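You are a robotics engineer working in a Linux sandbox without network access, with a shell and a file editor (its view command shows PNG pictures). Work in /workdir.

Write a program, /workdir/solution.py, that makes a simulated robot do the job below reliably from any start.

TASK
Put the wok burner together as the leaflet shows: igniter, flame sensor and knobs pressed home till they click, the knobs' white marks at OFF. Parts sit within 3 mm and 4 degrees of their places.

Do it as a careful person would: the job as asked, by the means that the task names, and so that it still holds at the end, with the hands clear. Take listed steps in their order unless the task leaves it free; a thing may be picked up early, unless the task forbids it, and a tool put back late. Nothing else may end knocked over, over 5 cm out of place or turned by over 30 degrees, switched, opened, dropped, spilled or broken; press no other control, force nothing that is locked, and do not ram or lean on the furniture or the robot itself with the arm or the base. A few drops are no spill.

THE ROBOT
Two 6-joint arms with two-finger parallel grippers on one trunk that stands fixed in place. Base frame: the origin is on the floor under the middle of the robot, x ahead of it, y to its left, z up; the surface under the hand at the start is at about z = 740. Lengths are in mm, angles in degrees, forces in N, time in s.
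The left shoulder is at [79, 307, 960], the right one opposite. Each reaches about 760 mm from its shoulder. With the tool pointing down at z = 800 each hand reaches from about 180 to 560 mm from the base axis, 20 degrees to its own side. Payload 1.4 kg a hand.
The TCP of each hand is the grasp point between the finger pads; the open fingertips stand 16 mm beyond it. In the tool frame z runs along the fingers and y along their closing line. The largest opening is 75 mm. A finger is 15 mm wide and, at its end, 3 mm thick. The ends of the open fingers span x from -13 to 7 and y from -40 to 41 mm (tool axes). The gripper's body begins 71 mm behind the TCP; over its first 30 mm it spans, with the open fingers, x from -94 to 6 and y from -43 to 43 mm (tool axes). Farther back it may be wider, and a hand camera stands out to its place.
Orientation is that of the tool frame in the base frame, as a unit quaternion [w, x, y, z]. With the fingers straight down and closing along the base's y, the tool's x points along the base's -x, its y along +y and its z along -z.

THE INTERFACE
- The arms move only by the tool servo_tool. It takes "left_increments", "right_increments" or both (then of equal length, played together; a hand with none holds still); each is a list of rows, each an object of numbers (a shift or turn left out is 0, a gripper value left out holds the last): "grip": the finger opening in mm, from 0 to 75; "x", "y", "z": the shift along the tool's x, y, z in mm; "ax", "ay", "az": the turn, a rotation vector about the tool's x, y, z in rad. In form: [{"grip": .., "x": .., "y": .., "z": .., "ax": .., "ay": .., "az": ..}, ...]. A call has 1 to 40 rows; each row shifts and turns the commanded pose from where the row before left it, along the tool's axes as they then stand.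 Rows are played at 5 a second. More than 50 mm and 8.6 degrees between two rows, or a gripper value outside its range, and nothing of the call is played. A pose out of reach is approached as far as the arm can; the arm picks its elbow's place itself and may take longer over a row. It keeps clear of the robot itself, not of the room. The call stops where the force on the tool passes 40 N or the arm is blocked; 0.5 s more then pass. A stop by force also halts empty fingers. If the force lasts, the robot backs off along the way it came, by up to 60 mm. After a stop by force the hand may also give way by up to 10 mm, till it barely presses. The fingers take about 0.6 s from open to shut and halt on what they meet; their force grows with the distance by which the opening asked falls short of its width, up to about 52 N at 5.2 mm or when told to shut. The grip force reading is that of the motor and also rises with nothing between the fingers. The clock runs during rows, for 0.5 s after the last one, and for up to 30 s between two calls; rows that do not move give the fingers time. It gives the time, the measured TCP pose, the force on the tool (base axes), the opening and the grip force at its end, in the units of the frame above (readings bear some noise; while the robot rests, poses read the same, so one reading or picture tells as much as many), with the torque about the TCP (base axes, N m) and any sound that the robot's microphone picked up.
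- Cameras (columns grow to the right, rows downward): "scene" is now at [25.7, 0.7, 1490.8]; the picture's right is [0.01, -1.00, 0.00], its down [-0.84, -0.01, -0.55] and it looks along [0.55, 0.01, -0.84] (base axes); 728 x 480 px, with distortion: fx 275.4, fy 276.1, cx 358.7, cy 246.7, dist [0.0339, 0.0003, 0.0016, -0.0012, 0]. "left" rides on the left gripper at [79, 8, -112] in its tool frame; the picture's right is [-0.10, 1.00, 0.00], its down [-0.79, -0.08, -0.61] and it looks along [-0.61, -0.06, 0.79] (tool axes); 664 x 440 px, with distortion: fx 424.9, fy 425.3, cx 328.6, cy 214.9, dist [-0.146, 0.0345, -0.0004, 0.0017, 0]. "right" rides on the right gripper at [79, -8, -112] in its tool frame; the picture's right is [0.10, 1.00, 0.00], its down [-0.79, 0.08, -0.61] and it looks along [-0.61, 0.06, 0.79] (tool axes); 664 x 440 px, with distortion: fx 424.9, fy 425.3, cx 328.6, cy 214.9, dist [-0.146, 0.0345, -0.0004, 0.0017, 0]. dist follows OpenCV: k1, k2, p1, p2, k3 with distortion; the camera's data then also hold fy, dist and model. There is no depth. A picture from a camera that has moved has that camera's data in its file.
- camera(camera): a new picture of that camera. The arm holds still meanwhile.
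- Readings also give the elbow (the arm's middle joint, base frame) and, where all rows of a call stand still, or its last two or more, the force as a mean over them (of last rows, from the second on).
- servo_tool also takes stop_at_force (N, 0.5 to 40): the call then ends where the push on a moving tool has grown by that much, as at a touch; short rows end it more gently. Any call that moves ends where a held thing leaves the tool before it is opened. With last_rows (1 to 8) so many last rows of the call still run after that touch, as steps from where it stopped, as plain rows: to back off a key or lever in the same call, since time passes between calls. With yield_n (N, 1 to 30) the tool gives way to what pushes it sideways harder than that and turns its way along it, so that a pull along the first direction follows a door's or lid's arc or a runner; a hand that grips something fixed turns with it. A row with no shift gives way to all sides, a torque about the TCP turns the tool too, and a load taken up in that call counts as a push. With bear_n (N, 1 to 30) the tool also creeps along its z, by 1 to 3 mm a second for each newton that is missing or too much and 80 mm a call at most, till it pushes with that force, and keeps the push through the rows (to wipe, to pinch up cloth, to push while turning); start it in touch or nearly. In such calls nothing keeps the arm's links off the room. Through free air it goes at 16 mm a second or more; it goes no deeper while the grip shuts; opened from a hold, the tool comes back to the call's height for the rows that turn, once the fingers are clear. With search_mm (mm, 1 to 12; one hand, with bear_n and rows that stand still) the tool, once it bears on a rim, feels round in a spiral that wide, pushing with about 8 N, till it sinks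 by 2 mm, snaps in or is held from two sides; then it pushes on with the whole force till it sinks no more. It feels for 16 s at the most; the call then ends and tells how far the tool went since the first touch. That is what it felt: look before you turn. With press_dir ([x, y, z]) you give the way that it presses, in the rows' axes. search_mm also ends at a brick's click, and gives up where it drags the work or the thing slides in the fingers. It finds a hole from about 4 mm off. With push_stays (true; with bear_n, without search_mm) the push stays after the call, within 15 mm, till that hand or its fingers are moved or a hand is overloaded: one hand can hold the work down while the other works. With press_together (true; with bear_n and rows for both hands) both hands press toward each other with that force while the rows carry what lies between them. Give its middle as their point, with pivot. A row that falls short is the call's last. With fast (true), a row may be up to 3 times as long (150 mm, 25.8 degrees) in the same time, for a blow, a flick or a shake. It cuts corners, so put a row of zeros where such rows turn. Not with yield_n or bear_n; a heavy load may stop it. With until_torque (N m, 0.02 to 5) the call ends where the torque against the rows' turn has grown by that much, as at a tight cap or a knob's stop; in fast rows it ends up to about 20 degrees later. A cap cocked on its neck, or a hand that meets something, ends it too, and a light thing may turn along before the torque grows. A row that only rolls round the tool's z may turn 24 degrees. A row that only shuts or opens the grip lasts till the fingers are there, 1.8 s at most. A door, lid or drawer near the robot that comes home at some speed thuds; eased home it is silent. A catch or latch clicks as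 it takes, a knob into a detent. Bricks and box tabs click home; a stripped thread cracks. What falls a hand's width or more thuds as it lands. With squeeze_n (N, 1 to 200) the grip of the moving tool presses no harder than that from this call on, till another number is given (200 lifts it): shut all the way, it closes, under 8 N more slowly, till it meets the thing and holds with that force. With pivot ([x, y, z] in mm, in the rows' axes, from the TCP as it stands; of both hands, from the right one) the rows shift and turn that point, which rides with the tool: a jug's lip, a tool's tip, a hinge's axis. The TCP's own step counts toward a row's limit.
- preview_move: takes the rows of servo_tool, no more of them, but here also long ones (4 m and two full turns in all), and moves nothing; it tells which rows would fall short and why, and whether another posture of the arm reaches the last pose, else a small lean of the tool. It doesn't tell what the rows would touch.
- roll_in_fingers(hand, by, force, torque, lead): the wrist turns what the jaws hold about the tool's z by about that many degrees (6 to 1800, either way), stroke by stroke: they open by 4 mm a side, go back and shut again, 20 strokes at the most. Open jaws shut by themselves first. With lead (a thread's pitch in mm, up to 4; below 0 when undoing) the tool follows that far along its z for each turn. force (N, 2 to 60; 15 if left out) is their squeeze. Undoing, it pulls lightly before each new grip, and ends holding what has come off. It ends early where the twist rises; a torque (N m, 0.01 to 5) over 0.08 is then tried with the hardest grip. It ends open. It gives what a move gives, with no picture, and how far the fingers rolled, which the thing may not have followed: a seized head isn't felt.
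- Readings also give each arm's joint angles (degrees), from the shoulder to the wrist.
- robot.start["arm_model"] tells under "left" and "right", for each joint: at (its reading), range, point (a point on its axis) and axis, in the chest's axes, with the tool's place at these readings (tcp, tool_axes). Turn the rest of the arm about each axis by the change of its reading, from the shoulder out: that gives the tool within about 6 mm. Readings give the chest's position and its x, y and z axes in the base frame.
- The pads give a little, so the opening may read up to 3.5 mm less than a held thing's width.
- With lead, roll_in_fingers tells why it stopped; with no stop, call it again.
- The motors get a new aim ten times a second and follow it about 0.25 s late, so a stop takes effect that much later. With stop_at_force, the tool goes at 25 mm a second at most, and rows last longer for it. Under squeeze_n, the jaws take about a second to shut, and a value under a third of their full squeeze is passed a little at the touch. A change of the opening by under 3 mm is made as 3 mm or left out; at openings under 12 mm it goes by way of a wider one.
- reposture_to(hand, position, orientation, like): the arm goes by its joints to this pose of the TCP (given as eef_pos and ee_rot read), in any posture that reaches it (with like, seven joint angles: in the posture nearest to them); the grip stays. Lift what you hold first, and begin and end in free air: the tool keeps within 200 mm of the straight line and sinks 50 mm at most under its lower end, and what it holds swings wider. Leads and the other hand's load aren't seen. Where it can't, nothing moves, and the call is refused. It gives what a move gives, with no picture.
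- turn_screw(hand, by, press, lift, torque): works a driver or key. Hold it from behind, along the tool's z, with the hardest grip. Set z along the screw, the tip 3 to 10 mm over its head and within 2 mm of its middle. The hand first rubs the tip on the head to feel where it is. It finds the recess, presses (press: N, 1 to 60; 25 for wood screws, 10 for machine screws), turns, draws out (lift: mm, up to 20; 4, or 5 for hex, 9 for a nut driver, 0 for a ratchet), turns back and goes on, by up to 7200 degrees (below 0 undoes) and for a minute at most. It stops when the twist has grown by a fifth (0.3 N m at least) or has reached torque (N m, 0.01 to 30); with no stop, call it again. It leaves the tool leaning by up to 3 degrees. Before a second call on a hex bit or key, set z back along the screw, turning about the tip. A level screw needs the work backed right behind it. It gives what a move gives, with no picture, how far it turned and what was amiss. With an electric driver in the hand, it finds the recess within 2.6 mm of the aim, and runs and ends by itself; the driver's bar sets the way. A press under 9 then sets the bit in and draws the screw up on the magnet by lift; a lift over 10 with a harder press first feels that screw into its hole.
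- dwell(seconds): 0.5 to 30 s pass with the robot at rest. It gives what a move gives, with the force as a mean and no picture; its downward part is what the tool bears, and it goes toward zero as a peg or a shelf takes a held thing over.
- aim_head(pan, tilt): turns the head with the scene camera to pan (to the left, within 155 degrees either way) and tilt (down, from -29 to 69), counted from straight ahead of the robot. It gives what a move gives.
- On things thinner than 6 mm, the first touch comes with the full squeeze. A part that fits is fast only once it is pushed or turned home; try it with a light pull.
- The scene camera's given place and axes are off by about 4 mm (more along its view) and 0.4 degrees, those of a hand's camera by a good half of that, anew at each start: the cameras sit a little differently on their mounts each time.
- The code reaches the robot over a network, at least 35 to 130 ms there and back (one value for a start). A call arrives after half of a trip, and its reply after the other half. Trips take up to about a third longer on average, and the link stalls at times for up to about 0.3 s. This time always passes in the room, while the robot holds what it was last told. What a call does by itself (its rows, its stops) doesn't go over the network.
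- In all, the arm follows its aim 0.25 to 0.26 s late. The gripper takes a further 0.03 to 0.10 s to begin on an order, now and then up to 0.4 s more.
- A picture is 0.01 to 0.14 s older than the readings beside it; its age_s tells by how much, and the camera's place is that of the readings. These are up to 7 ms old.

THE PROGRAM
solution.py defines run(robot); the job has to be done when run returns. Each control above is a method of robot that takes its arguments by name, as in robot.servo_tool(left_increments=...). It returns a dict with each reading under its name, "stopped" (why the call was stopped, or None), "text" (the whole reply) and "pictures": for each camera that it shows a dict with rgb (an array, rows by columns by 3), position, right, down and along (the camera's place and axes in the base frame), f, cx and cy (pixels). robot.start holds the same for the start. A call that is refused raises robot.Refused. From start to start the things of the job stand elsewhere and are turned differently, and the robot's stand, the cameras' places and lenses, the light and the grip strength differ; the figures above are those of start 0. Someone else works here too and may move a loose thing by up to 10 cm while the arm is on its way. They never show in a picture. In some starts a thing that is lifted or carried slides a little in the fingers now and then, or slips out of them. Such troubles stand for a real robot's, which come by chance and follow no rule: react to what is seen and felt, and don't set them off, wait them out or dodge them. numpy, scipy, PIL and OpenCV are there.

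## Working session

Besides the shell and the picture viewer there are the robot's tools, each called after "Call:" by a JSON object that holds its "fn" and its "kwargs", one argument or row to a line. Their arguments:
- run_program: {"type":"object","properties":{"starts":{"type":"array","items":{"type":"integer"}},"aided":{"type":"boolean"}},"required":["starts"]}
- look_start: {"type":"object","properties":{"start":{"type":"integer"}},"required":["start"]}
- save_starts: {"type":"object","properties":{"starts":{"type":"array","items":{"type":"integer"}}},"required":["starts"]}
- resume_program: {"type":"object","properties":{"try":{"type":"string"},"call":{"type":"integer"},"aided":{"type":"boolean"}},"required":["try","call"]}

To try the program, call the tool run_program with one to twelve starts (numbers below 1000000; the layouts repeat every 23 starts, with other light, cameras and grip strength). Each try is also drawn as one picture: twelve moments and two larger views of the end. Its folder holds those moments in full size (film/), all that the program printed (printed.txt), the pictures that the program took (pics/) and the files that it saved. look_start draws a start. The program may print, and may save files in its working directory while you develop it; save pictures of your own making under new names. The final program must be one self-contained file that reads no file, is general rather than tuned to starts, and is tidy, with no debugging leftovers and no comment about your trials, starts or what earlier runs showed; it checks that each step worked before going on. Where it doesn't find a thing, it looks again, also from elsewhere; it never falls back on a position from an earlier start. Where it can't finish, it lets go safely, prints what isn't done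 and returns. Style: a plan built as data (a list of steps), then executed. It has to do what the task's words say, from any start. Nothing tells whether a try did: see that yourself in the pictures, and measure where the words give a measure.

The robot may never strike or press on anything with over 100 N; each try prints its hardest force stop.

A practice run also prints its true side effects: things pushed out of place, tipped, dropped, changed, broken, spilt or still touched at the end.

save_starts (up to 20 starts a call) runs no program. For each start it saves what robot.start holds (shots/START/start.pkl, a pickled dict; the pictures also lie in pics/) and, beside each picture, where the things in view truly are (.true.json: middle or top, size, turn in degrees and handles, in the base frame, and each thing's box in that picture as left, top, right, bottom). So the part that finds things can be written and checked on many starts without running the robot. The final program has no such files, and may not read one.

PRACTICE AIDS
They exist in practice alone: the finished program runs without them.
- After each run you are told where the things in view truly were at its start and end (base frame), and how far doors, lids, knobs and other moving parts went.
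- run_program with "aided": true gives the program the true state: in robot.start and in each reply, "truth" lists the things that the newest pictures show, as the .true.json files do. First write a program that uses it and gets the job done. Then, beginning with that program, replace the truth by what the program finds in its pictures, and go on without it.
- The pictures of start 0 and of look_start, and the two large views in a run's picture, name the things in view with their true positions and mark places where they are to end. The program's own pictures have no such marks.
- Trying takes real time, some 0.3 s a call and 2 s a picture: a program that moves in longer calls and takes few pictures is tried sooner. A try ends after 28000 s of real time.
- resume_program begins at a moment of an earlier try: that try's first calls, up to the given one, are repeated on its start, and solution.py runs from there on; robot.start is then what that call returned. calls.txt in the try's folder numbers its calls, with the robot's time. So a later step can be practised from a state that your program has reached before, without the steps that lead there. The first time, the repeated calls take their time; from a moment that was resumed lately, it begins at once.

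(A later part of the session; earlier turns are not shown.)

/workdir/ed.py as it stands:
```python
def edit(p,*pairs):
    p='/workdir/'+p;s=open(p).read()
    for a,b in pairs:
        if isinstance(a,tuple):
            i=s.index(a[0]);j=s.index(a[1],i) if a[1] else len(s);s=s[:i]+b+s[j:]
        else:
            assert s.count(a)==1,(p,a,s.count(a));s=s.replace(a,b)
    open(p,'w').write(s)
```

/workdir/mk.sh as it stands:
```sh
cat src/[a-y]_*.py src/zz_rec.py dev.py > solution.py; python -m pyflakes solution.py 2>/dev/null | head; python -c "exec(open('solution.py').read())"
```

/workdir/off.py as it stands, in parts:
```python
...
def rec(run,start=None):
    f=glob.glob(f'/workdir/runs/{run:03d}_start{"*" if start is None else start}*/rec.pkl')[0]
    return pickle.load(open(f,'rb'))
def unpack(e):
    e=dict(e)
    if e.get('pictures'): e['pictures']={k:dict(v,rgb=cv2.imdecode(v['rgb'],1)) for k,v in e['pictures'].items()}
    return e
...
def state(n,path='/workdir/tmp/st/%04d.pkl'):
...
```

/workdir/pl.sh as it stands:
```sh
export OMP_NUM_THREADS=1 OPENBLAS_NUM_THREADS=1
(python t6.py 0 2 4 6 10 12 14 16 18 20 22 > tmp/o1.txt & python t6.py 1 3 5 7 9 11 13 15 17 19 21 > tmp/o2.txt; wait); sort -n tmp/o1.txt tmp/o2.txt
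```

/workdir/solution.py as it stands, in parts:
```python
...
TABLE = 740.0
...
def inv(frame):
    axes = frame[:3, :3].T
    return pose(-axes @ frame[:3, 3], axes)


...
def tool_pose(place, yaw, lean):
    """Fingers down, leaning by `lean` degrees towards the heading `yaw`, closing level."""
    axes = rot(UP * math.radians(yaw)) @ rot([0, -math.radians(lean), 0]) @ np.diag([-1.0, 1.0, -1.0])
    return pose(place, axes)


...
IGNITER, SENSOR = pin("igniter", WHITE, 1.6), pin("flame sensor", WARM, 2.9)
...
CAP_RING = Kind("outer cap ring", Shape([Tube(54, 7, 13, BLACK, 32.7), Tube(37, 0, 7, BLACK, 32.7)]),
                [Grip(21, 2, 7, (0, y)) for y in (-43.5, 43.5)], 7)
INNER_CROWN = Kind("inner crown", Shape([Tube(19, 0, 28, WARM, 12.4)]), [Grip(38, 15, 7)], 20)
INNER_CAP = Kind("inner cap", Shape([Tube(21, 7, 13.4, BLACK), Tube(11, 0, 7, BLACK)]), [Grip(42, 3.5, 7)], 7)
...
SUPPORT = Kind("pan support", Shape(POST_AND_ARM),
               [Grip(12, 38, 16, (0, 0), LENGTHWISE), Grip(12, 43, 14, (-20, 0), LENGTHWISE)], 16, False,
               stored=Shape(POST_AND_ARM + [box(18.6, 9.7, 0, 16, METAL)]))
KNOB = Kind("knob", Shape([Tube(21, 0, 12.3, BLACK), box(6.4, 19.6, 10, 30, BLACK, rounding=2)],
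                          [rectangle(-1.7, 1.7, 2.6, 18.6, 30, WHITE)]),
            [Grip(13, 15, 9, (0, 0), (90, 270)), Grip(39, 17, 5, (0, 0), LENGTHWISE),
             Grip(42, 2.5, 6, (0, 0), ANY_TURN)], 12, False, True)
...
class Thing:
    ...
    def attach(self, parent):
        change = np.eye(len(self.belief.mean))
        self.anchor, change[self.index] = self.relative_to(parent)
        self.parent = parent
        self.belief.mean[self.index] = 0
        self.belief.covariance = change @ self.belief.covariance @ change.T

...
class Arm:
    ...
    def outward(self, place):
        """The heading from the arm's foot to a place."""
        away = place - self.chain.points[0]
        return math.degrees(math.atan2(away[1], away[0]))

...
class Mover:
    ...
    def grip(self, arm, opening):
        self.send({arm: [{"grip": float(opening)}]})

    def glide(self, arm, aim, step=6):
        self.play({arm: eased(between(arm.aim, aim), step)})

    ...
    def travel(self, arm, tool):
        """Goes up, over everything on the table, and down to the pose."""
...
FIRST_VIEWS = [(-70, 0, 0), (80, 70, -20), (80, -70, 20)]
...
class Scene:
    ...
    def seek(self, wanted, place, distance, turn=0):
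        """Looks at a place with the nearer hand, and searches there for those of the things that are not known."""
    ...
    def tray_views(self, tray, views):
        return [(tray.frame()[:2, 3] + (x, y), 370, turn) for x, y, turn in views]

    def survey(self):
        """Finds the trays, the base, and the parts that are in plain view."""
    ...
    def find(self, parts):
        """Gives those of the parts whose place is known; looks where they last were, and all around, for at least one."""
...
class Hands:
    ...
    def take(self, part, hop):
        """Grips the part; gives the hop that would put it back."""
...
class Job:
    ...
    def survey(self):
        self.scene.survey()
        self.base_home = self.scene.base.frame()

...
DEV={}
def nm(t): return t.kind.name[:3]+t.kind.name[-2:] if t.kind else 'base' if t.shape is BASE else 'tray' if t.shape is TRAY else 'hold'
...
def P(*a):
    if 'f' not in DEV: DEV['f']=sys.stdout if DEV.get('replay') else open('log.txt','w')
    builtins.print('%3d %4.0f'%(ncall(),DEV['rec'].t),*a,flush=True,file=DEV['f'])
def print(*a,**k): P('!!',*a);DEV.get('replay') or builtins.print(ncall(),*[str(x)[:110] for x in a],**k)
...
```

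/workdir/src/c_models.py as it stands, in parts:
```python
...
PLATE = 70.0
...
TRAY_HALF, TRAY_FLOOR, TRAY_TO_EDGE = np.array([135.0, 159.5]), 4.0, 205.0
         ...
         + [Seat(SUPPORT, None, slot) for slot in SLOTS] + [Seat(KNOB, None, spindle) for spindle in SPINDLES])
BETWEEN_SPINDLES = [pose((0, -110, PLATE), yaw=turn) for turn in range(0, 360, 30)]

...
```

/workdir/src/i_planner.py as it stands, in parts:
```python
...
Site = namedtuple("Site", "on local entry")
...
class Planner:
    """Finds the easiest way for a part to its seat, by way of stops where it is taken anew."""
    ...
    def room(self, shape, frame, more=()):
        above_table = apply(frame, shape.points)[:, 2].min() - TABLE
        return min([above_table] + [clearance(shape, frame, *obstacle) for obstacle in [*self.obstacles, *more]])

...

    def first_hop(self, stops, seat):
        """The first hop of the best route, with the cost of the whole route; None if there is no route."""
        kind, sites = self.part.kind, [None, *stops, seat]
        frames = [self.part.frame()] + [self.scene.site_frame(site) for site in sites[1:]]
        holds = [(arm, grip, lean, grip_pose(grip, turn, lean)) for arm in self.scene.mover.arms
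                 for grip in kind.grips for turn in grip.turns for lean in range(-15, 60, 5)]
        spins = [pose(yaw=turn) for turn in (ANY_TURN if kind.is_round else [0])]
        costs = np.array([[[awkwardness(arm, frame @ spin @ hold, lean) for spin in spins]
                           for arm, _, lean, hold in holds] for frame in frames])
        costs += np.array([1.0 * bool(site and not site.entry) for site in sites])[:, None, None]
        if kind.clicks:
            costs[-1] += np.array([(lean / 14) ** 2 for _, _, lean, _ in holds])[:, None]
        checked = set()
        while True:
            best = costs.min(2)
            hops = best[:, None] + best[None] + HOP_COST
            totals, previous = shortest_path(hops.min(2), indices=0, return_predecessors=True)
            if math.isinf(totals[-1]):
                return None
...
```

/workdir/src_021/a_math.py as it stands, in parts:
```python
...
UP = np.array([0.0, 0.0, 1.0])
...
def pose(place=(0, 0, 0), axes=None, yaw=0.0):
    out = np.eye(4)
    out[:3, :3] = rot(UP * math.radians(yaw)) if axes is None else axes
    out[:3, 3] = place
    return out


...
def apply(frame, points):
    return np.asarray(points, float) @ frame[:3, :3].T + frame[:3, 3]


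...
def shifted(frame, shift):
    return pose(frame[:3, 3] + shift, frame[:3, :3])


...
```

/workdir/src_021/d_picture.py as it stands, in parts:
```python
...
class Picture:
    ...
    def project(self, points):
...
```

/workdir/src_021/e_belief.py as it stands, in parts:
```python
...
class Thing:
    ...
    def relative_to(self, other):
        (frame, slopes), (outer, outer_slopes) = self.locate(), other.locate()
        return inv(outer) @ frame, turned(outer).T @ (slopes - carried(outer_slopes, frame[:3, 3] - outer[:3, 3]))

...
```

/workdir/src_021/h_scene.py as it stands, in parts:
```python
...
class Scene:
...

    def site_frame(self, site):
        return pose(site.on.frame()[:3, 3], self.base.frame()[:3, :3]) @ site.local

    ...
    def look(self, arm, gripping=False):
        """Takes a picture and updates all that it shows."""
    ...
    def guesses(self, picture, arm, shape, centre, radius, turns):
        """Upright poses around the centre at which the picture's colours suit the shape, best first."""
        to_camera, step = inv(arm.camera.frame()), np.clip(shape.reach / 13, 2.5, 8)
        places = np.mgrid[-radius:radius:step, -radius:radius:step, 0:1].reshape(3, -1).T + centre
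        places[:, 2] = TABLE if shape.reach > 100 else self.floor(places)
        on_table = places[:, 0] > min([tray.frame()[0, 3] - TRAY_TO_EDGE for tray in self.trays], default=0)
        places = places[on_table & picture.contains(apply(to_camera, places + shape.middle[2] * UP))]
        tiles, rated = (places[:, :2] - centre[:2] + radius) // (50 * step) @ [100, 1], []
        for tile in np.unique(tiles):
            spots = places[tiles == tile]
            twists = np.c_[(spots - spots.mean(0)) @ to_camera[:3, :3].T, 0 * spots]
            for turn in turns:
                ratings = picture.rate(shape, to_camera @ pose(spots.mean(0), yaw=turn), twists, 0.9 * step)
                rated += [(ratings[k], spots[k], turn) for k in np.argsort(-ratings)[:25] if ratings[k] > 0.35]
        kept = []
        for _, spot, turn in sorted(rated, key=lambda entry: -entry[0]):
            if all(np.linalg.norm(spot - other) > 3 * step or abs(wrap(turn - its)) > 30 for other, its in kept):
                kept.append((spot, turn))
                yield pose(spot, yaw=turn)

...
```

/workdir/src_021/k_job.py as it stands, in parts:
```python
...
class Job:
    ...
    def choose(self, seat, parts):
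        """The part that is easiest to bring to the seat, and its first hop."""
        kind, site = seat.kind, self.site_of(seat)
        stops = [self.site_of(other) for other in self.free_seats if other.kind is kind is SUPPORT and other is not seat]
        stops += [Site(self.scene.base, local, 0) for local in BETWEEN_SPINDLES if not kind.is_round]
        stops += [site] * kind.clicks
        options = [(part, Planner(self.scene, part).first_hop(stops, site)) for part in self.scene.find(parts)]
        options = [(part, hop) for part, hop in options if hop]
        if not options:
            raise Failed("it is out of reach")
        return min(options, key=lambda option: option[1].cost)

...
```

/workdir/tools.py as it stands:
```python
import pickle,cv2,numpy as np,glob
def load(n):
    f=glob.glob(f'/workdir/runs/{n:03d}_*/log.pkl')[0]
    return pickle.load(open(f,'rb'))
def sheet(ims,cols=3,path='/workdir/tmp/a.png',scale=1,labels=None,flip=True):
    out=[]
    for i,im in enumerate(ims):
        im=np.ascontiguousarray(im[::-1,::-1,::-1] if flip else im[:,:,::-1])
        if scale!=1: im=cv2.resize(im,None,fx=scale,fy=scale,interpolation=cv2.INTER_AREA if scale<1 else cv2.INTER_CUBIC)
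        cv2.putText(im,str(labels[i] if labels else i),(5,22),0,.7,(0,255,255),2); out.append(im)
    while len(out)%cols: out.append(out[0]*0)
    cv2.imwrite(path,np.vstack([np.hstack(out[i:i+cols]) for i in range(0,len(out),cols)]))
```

```bash
cd /workdir && python - <<'E'
from ed import edit
edit('src/c_models.py',("BETWEEN_SPINDLES = [pose((0, -110, PLATE), yaw=turn) for turn in range(0, 360, 30)]","BARE_SPOTS = [(0, -110, PLATE), (-108, 30, PLATE), (108, 30, PLATE), (0, 122, PLATE)]"))
edit('src/k_job.py',("        stops += [Site(self.scene.base, local, 0) for local in BETWEEN_SPINDLES if not kind.is_round]\n",
"        stops += [Site(self.scene.base, pose(spot, yaw=turn), 0) for spot in BARE_SPOTS for turn in range(0, 360, 30)\n                  if not kind.is_round]\n"))
edit('src/i_planner.py',("        costs += np.array([1.0 * bool(site and not site.entry) for site in sites])[:, None, None]\n",
"        costs[1:-1] += np.array([self.hazard(site) for site in stops]).reshape(-1, 1, 1)\n"),
("    def first_hop(self",'''    def hazard(self, stop):
        """The cost of standing the part down there: it should be held steady, and well away from the table's edge."""
        frame = self.scene.site_frame(stop)
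        if not stop.entry and self.room(self.part.kind.shape, shifted(frame, 3 * UP)) < 2:
            return math.inf
        return (not stop.entry) + max(120 - (frame[0, 3] - self.scene.table_edge()), 0) / 30

    def first_hop(self'''))
edit('src/h_scene.py',("    def site_frame(self",'''    def table_edge(self):
        return min([tray.frame()[0, 3] - TRAY_TO_EDGE for tray in self.trays], default=0)

    def site_frame(self'''),
("        on_table = places[:, 0] > min([tray.frame()[0, 3] - TRAY_TO_EDGE for tray in self.trays], default=0)\n        places = places[on_table & picture","        places = places[(places[:, 0] > self.table_edge()) & picture"))
E
bash pl.sh
```

```text
Still running in the background as job /tmp/bash_jobs.1000/d6db43a748ad (pid 5929).
```

```bash
cd /workdir; sleep 120; sort -n tmp/o1.txt tmp/o2.txt; cat /tmp/bash_jobs.1000/d6db43a748ad/rc 2>/dev/null
```

```text
0 -46 30s 11 R30 R15 R15 R10 k:NONE k:NONE
1 5 39s 13 R30 R15 R15 R5 k:R10 k:R30
2 6 38s 14 R35 R35(e40) R15F108,30L30 R5 k:R25 k:R40
3 6 53s 15 R35 R35(e37) R15F108,30L30 R10 k:R25F108,30R5 k:R40
4 50 63s 15 R30 R10 R15 R15 k:R35F0,-110L10 k:R50F0,122L20
5 56 66s 16 R40 R15>L25 R15>L15 R15 k:R20 k:R45F108,30R0
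6 106 55s 16 L35(p34) R20F108,30L25 R15>L15 R15 k:R20 k:R50F108,30L10
7 48 60s 16 R40 R10F108,30L30 R15>L15 R15 k:R25 k:R45F108,30R5
9 52 63s 16 R40 R10F108,30L30 R15>L15 R15 k:R25 k:R40F108,30R10
10 54 44s 16 igr:R35>L5 R40 R10F108,30L35 R15>L15 R25 k:R20 k:R25
11 104 62s 16 L30 R10>L15 R15>L15 R15 k:R15 k:R35F108,30L10
12 0 29s 12 R35 R35(e43) R10(e44) R15 k:R25 k:-
13 0 42s 13 R30 R15 R15 R15 k:R15 k:R5
14 49 67s 17 igr:R35>L5 R40(e44) R10F108,30L30 R15>L15 R15 k:R5 k:R45F108,30R15
15 6 50s 14 R35 R35(e38) R15F108,30L30 R10 k:R25 k:R40
16 49 67s 16 R40 R10F108,30L30 R15>L15 R15 k:R20 k:R40F108,30R5
17 100 61s 17 R15>L15 R20F108,30L25 R15>L15 R15 k:R30 k:R45F108,30R10
18 101 73s 17 L40 R15>L25 R15>L15 R15 k:R25F108,30L20 k:R50(p33)F108,30L5
19 101 77s 18 R15>L15 R15F108,30L25 R15>L15 R15 k:R25F108,30L10 k:R45F108,30R10
20 147 66s 17 L30 R15>L15 R15>L15 R15 k:R35F108,30L0 k:R55F108,30L5
21 102 60s 17 R15>L15 R20F108,30L25 R15>L15 R25 k:R20 k:R45F108,30R10
22 51 48s 15 flr:R30(e44) R40 R0F0,-110L25 R15F0,-110L20 R15 k:R20 k:R30
0
```

```bash
cd /workdir && cat > x_drop.py <<'E'
QUIET=True
def _run(rec):
    job=Job(rec);job.survey();sc=job.scene;mv=job.mover;H=job.hands;rng=np.random.default_rng(int(abs(rec.start['left_eef_pos'][0])*10))
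    try: sc.find([p for p in sc.parts if p.kind is KNOB])
    except Failed: pass
    todo=[p for k in (INNER_CAP,INNER_CROWN,CAP_RING,IGNITER,SENSOR,KNOB,SUPPORT) for p in [p for p in sc.parts if p.kind is k and p in sc.things][:2]]
    for p in todo:
        try:
            here=p.frame();tray=min(sc.trays,key=lambda t:abs(t.frame()[1,3]-here[1,3]))
            site=Site(tray,inv(pose(tray.frame()[:3,3],sc.base.frame()[:3,:3]))@here,p.kind.entry)
            hop=Planner(sc,p).first_hop([],site)
            if not hop: continue
            arm=hop.arm;DEV.pop('part',0)
            try:
                H.take(p,hop);mv.glide(arm,shifted(arm.aim,(p.kind.entry+10)*UP),5)
                place=np.array([np.clip(here[0,3],440,540),np.clip(here[1,3],tray.frame()[1,3]-60,tray.frame()[1,3]+60),TABLE+100])
                if p.kind is SUPPORT: tool=shifted(arm.frame(),np.array([0,rng.choice([-25,25]),45]))
                else: tool=tool_pose(place+(40*UP if p.kind in(INNER_CAP,CAP_RING,INNER_CROWN) else 0),arm.outward(place),rng.uniform(100,125) if p.kind in(INNER_CAP,CAP_RING,INNER_CROWN) else rng.uniform(50,80))
                mv.travel(arm,tool)
            finally:
                if arm.load: arm.load=None;p.attach(sc.belief);sc.things.remove(p)
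                mv.grip(arm,70);mv.glide(arm,shifted(arm.aim,60*UP),20)
        except Failed as f: print(nm(p),f)
    P('DROPPED');T={}
    def note():
        for t in rec.log[-1][2].get('truth') or []:
            if 'base' not in t['name'] and 'tray' not in t['name']: T[t['name'],tuple(np.array(t['centre'])//8)]=t
    for tray in sc.trays:
        for v in sc.tray_views(tray,FIRST_VIEWS+[(200,0,0)]): sc.seek([],*v);note()
    done=[]
    for t in sorted(T.values(),key=lambda t:t['centre'][1]):
        c=np.array(t['centre'])
        if (t['tilt']>8 or 'cap' in t['name'] or 'knob' in t['name'] or 'inner' in t['name']) and c[2]>700 and all(np.linalg.norm(c-d)>10 for d in done):
            done.append(c);print(t['name'],t['centre'],t['yaw'],t['tilt'])
            try:
                sc.seek([],c[:2],270);P('VIEW',t['name'],t['centre'],t['yaw'],t['tilt'])
            except Failed as f: print(f)
E
python - <<'E'
from ed import edit
edit('src/i_planner.py',("        kind, sites = self.part.kind, [None, *stops, seat]\n","        stops = [stop for stop in stops if self.hazard(stop) < math.inf]\n        kind, sites = self.part.kind, [None, *stops, seat]\n"))
E
bash mk.sh; cat x_drop.py >> solution.py
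```

```text
(no output)
```

Call:
{"fn": "run_program", "kwargs": {
  "starts": [13,1,11],
  "aided": true
}}

```text
start 13: the program ran to its end; ended at 165 s after 74 calls; force stops 0; side effects: wok inner crown on the floor; picture: runs/022_start13/film.png
truly, at the start (base frame, mm): wok burner base middle [595.0, 7.0, 783.0], turned -89.0 degrees; burner body middle [542.0, 242.0, 762.0], turned -96.0 degrees; outer crown middle [383.0, 258.0, 752.0], turned -96.0 degrees; outer cap ring middle [474.0, 373.0, 750.0], turned -96.0 degrees; inner crown middle [585.0, 374.0, 758.0], turned -96.0 degrees; inner cap middle [361.0, 396.0, 751.0], turned -96.0 degrees; pan support middle [410.0, -248.0, 777.0], turned -90.0 degrees; pan support middle [410.0, -368.0, 777.0], turned -90.0 degrees; pan support middle [485.0, -248.0, 777.0], turned -90.0 degrees; pan support middle [485.0, -368.0, 777.0], turned -90.0 degrees; igniter pin middle [340.0, -245.0, 765.0], turned -90.0 degrees; flame sensor middle [340.0, -345.0, 765.0], turned -90.0 degrees; gas knob middle [580.0, -232.0, 759.0], turned -89.0 degrees; gas knob middle [581.0, -376.0, 759.0], turned 51.0 degrees; burner parts tray middle [445.0, -305.0, 750.0], turned -90.0 degrees; burner parts tray middle [463.0, 306.0, 745.0], turned -96.0 degrees
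truly, at the end (base frame, mm): wok burner base middle [595.0, 7.0, 783.0], turned -89.0 degrees; burner body middle [542.0, 242.0, 762.0], turned -96.0 degrees; outer crown middle [383.0, 258.0, 752.0], turned -96.0 degrees; outer cap ring middle [474.0, 373.0, 750.0], turned -96.0 degrees; inner crown middle [3608.0, -114.0, 19.0], turned 151.0 degrees; inner cap middle [345.0, 343.0, 751.0], turned -94.0 degrees; pan support middle [410.0, -248.0, 777.0], turned -90.0 degrees; pan support middle [410.0, -368.0, 777.0], turned -90.0 degrees; pan support middle [485.0, -248.0, 777.0], turned -90.0 degrees; pan support middle [485.0, -368.0, 777.0], turned -90.0 degrees; igniter pin middle [340.0, -245.0, 765.0], turned -90.0 degrees; flame sensor middle [340.0, -345.0, 765.0], turned -90.0 degrees; gas knob middle [580.0, -232.0, 759.0], turned -89.0 degrees; gas knob middle [581.0, -376.0, 759.0], turned 51.0 degrees; burner parts tray middle [445.0, -305.0, 750.0], turned -90.0 degrees; burner parts tray middle [463.0, 306.0, 745.0], turned -96.0 degrees
30 innap it is not where it was
48 innwn a move was cut short
52 outng a move was stopped in row 5 (left hand): the arm was blocked; the commanded pose is now the measured one
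55 igner a move was cut short
58 flaor a move was cut short
61 knoob a move was cut short
64 knoob a move was cut short
67 panrt a move was cut short
70 panrt a move was cut short
Traceback (most recent call last):
  File "solution.py", line 1581, in run
    try: _run(rec)
         ~~~~^^^^^
  File "solution.py", line 1614, in _run
    for v in sc.tray_views(tray,FIRST_VIEWS+[(200,0,0)]): sc.seek([],*v);note()
                                                          ~~~~~~~^^^^^^^
  File "solution.py", line 1044, in seek
    picture = self.look_at(arm, np.array([*place[:2], TABLE]), distance, turn)
  File "solution.py", line 976, in look_at
    self.mover.travel(arm, tool)
    ~~~~~~~~~~~~~~~~~^^^^^^^^^^^
  File "solution.py", line 851, in travel
    self.play({arm: path})
    ~~~~~~~~~^^^^^^^^^^^^^
  File "solution.py", line 804, in play
    self.send({arm: [row(a, b) for a, b in zip(aims[arm], aims[arm][1:])] for arm in paths},
    ~~~~~~~~~^^^^^^^^^^^^^^^^^^^^^^^^^^^^^^^^^^^^^^^^^^^^^^^^^^^^^^^^^^^^^^^^^^^^^^^^^^^^^^^
  File "solution.py", line 1514, in f
    r=o(s,*a,**k)
  File "solution.py", line 798, in send
    raise Failed(f"a move was {trouble}")
<run_path>.Failed: a move was cut short

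start 1: the program ran to its end; ended at 446 s after 206 calls; force stops 0; side effects: none; picture: runs/022_start1/film.png
truly, at the start (base frame, mm): wok burner base middle [605.0, -4.0, 783.0], turned -93.0 degrees; burner body middle [535.0, 261.0, 762.0], turned -90.0 degrees; outer crown middle [375.0, 260.0, 752.0], turned -90.0 degrees; outer cap ring middle [454.0, 383.0, 750.0], turned -90.0 degrees; inner crown middle [564.0, 396.0, 758.0], turned -90.0 degrees; inner cap middle [339.0, 395.0, 751.0], turned -90.0 degrees; pan support middle [410.0, -248.0, 777.0], turned -90.0 degrees; pan support middle [410.0, -368.0, 777.0], turned -90.0 degrees; pan support middle [485.0, -248.0, 777.0], turned -90.0 degrees; pan support middle [485.0, -368.0, 777.0], turned -90.0 degrees; igniter pin middle [340.0, -245.0, 765.0], turned -90.0 degrees; flame sensor middle [340.0, -345.0, 765.0], turned -90.0 degrees; gas knob middle [561.0, -288.0, 759.0], turned -119.0 degrees; gas knob middle [648.0, -298.0, 755.0], turned -134.0 degrees; burner parts tray middle [445.0, -305.0, 750.0], turned -90.0 degrees; burner parts tray middle [449.0, 315.0, 745.0], turned -90.0 degrees
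truly, at the end (base frame, mm): wok burner base middle [605.0, -4.0, 783.0], turned -93.0 degrees; burner body middle [535.0, 261.0, 762.0], turned -90.0 degrees; outer crown middle [375.0, 260.0, 752.0], turned -90.0 degrees; outer cap ring middle [452.0, 382.0, 750.0], turned -91.0 degrees; inner crown middle [646.0, 403.0, 759.0], turned 88.0 degrees; inner cap middle [336.0, 394.0, 751.0], turned -90.0 degrees; pan support middle [410.0, -248.0, 777.0], turned -90.0 degrees; pan support middle [361.0, -389.0, 756.0], turned -90.0 degrees; pan support middle [485.0, -178.0, 757.0], turned -88.0 degrees; pan support middle [485.0, -368.0, 777.0], turned -90.0 degrees; igniter pin middle [410.0, -195.0, 750.0], turned 94.0 degrees; flame sensor middle [426.0, -347.0, 750.0], turned -97.0 degrees; gas knob middle [552.0, -284.0, 759.0], turned -119.0 degrees; gas knob middle [497.0, -342.0, 759.0], turned 38.0 degrees; burner parts tray middle [449.0, 315.0, 745.0], turned -90.0 degrees; burner parts tray middle [445.0, -305.0, 750.0], turned -90.0 degrees
38 innap a pose is out of reach
72 outng a pose is out of reach
186 pan support [361.0, -389.0, 756.0] -90.0 90
188 flame sensor [426.0, -347.0, 750.0] -97.0 90
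190 gas knob [497.0, -342.0, 759.0] 38.0 128
192 gas knob [552.0, -284.0, 759.0] -119.0 0
194 igniter pin [410.0, -195.0, 750.0] 94.0 90
196 pan support [485.0, -178.0, 757.0] -88.0 54
198 outer cap ring [452.0, 382.0, 750.0] -91.0 0
201 inner cap [336.0, 394.0, 751.0] -90.0 0
203 inner crown [646.0, 403.0, 759.0] 88.0 90

start 11: the program ran to its end; ended at 391 s after 165 calls; force stops 0; side effects: wok outer cap on the floor; wok inner cap on the floor; wok outer cap was dropped, not set down; wok inner cap was dropped, not set down; picture: runs/022_start11/film.png
truly, at the start (base frame, mm): wok burner base middle [600.0, 102.0, 783.0], turned -93.0 degrees; burner body middle [544.0, 368.0, 762.0], turned -85.0 degrees; outer crown middle [384.0, 354.0, 752.0], turned -85.0 degrees; outer cap ring middle [453.0, 483.0, 750.0], turned -85.0 degrees; inner crown middle [562.0, 505.0, 758.0], turned -85.0 degrees; inner cap middle [338.0, 485.0, 751.0], turned -85.0 degrees; pan support middle [400.0, -151.0, 777.0], turned -87.0 degrees; pan support middle [406.0, -271.0, 777.0], turned -87.0 degrees; pan support middle [475.0, -147.0, 777.0], turned -87.0 degrees; pan support middle [481.0, -267.0, 777.0], turned -87.0 degrees; igniter pin middle [330.0, -152.0, 765.0], turned -87.0 degrees; flame sensor middle [335.0, -252.0, 765.0], turned -87.0 degrees; gas knob middle [571.0, -163.0, 759.0], turned -92.0 degrees; gas knob middle [642.0, -216.0, 755.0], turned 50.0 degrees; burner parts tray middle [438.0, -207.0, 750.0], turned -87.0 degrees; burner parts tray middle [454.0, 415.0, 745.0], turned -85.0 degrees
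truly, at the end (base frame, mm): wok burner base middle [600.0, 102.0, 783.0], turned -93.0 degrees; burner body middle [544.0, 368.0, 762.0], turned -85.0 degrees; outer crown middle [384.0, 354.0, 752.0], turned -85.0 degrees; outer cap ring middle [478.0, 824.0, 6.0], turned 99.0 degrees; inner crown middle [562.0, 505.0, 758.0], turned -85.0 degrees; pan support middle [400.0, -151.0, 777.0], turned -87.0 degrees; pan support middle [357.0, -298.0, 750.0], turned -84.0 degrees; pan support middle [475.0, -186.0, 796.0], turned -87.0 degrees; pan support middle [481.0, -267.0, 777.0], turned -87.0 degrees; igniter pin middle [444.0, -134.0, 750.0], turned -52.0 degrees; flame sensor middle [455.0, -239.0, 750.0], turned -80.0 degrees; gas knob middle [571.0, -163.0, 759.0], turned -92.0 degrees; gas knob middle [581.0, -210.0, 763.0], turned 13.0 degrees; burner parts tray middle [454.0, 415.0, 745.0], turned -85.0 degrees; burner parts tray middle [438.0, -207.0, 750.0], turned -87.0 degrees
104 knoob the hand is held up
149 pan support [357.0, -298.0, 750.0] -84.0 90
151 flame sensor [455.0, -239.0, 750.0] -80.0 90
153 gas knob [581.0, -210.0, 763.0] 13.0 13
155 pan support [475.0, -186.0, 796.0] -87.0 20
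157 gas knob [571.0, -163.0, 759.0] -92.0 0
159 igniter pin [444.0, -134.0, 750.0] -52.0 90
161 inner crown [562.0, 505.0, 758.0] -85.0 0
```

```bash
cd /workdir && python - <<'E'
import off,numpy as np
s,log=off.rec(22,13)[:2]
for c in range(44,57):
    n,k,e=log[c-1]
    if n!='servo_tool': continue
    sd=list(k)[0][:-11];rows=k[sd+'_increments']
    print(c,sd,len(rows),np.array(e[sd+'_eef_pos'],int),e[sd+'_joint angles'],[str(v)[:140] for a,v in e.items() if 'reach' in a],(e['stopped'] or '')[:60])
E
```

```text
45 left 10 [578 371 793] [-8.1, 61.5, 0.0, 53.6, 48.9, 88.1, -4.8] [] 
46 left 40 [826 405 970] [-6.8, 96.6, 0.0, 8.3, -36.0, 94.3, -2.8] [] stopped in row 40 (left hand): the arm was blocked; the comm
47 left 1 [825 404 977] [-6.7, 95.7, 0.0, 10.3, -39.1, 94.4, -2.9] [] 
48 left 5 [829 402 974] [-6.5, 95.2, 0.0, 7.7, -31.3, 94.5, -2.9] ['row 4 (row 4: joint 3 at its end (1 is at the shoulder); short by 16.0 mm and 0.0 degrees)'] 
49 left 1 [829 403 973] [-6.5, 95.1, 0.0, 7.7, -30.9, 94.5, -2.9] [] 
50 left 38 [ 828  402 1028] [-6.5, 89.7, 0.0, 7.7, -27.0, 94.5, -2.9] ['row 3 (row 3: joint 3 at its end (1 is at the shoulder); short by 18.0 mm and 0.0 degrees)'] 
51 left 1 [ 829  402 1025] [-6.5, 89.7, 0.0, 7.7, -26.3, 94.5, -2.9] [] 
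52 left 5 [ 824  403 1068] [-6.6, 83.9, 0.0, 8.1, -19.1, 94.5, -2.9] [] stopped in row 5 (left hand): the arm was blocked; the comma
53 left 37 [ 820  428 1018] [-8.5, 83.3, 0.0, 7.7, -4.8, 94.0, -3.2] ['row 9 (row 9: joint 3 at its end (1 is at the shoulder); short by 11.0 mm and 3.0 degrees)'] 
54 right 1 [ 277 -423  984] [-29.9, -7.7, 0.0, 109.9, 64.4, 87.1, -9.3] [] 
55 right 5 [ 278 -422 1044] [-29.7, -5.9, 0.0, 94.6, 77.8, 87.1, -9.2] [] 
56 left 35 [ 814  433 1029] [-9.0, 81.3, 0.0, 7.7, -1.2, 93.9, -3.3] ['row 6 (row 6: joint 3 at its end (1 is at the shoulder); short by 7.0 mm and 1.0 degrees)'] 
```

```bash
cd /workdir && python - <<'E'
import off,numpy as np,cv2
from tools import sheet
ims=[];lab=[]
for st,cs in ((1,(186,188,190,194,196,203)),(11,(149,153,155))):
    s,log=off.rec(22,st)[:2]
    for c in cs:
        e=off.unpack(log[c+1][2] if log[c+1][0]=='camera' else log[c+2][2]);p=list(e['pictures'].values())[0]['rgb'];ims.append((255*(p[60:380,120:540]/255.)**.7).astype(np.uint8));lab.append(f'{st}:{c}')
sheet(ims,3,flip=True,scale=1.2,labels=lab)
E
```

```text
(no output)
```

View /workdir/tmp/a.png

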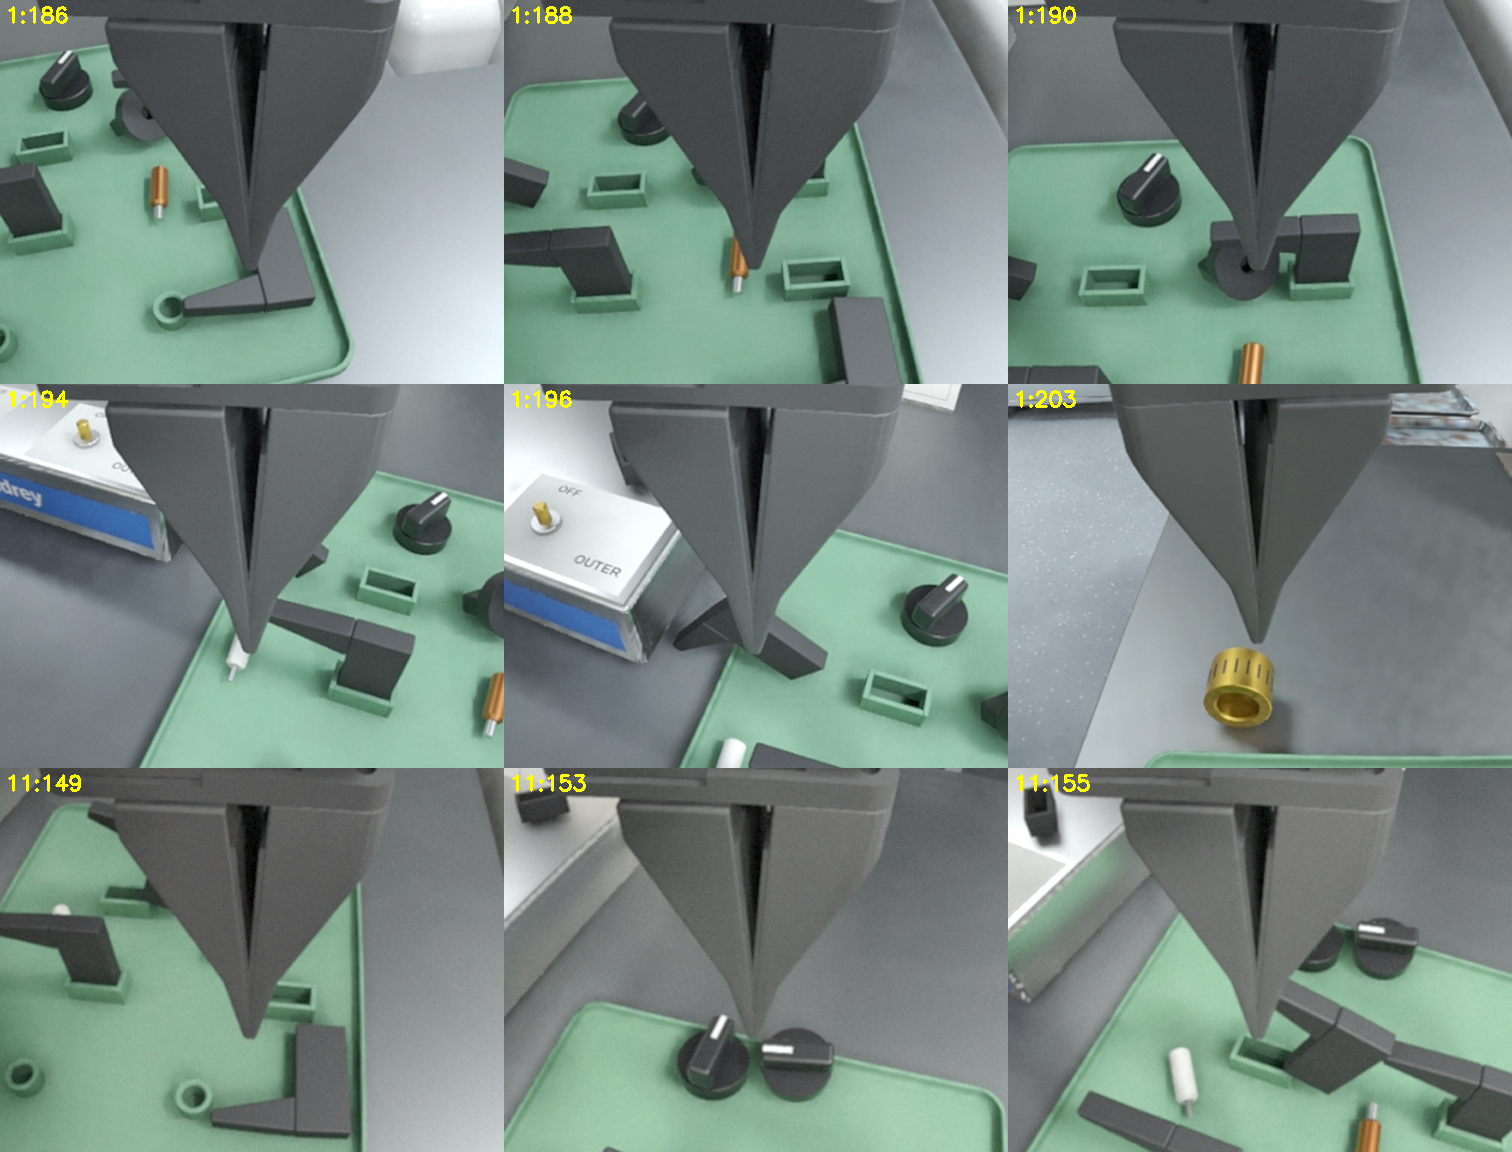

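```bash
cd /workdir && grep -E "TAKE (outwn|innwn)" runs/021_start60/log.txt | cut -c1-40; python rp.py 21 60 163 290 > tmp/rp.txt; ls tmp/st | grep -v job | tr '\n' ' '; cat > t9.py <<'E'
import off
from off import *
ims=[]
for n,k,R,H in eval(sys.argv[1]):
    sc,arm,gr=off.state(n);pic=sc.look(arm,gr);t=sc.parts[k];fr=t.relative_to(arm.camera)[0];e=inv(fr)[:3,3];a0=math.atan2(e[1],e[0])
    z,a=np.meshgrid(np.arange(H+4,-4,-0.125),a0+np.linspace(-1.2,1.2,500),indexing='ij')
    px=pic.project(apply(fr,np.stack([R*np.cos(a),R*np.sin(a),z],-1)));im=cv2.remap(pic.rgb,px.astype(np.float32),None,cv2.INTER_LINEAR).astype(np.uint8)
    for h in range(0,H+1,2): im[int((H+4-h)*8),:(25 if h%10==0 else 10)]=(255,0,0)
    ims.append(np.pad(im,((0,300-len(im)),(0,0),(0,0))))
sheet(ims,2,flip=False,scale=1)
E
```

```text
163  321 TAKE outwn [424. 322. 744.] lef
238  426 TAKE innwn [622. 446. 744.] lef
0166.pkl 0168.pkl 0171.pkl 0174.pkl 0177.pkl 0184.pkl 0189.pkl 0192.pkl 0194.pkl 0199.pkl 0202.pkl 0205.pkl 0207.pkl 0216.pkl 0219.pkl 0223.pkl 0233.pkl 0238.pkl 0241.pkl 0243.pkl 0252.pkl 0255.pkl 0260.pkl 0272.pkl 0276.pkl 0281.pkl 0284.pkl 0287.pkl 
```

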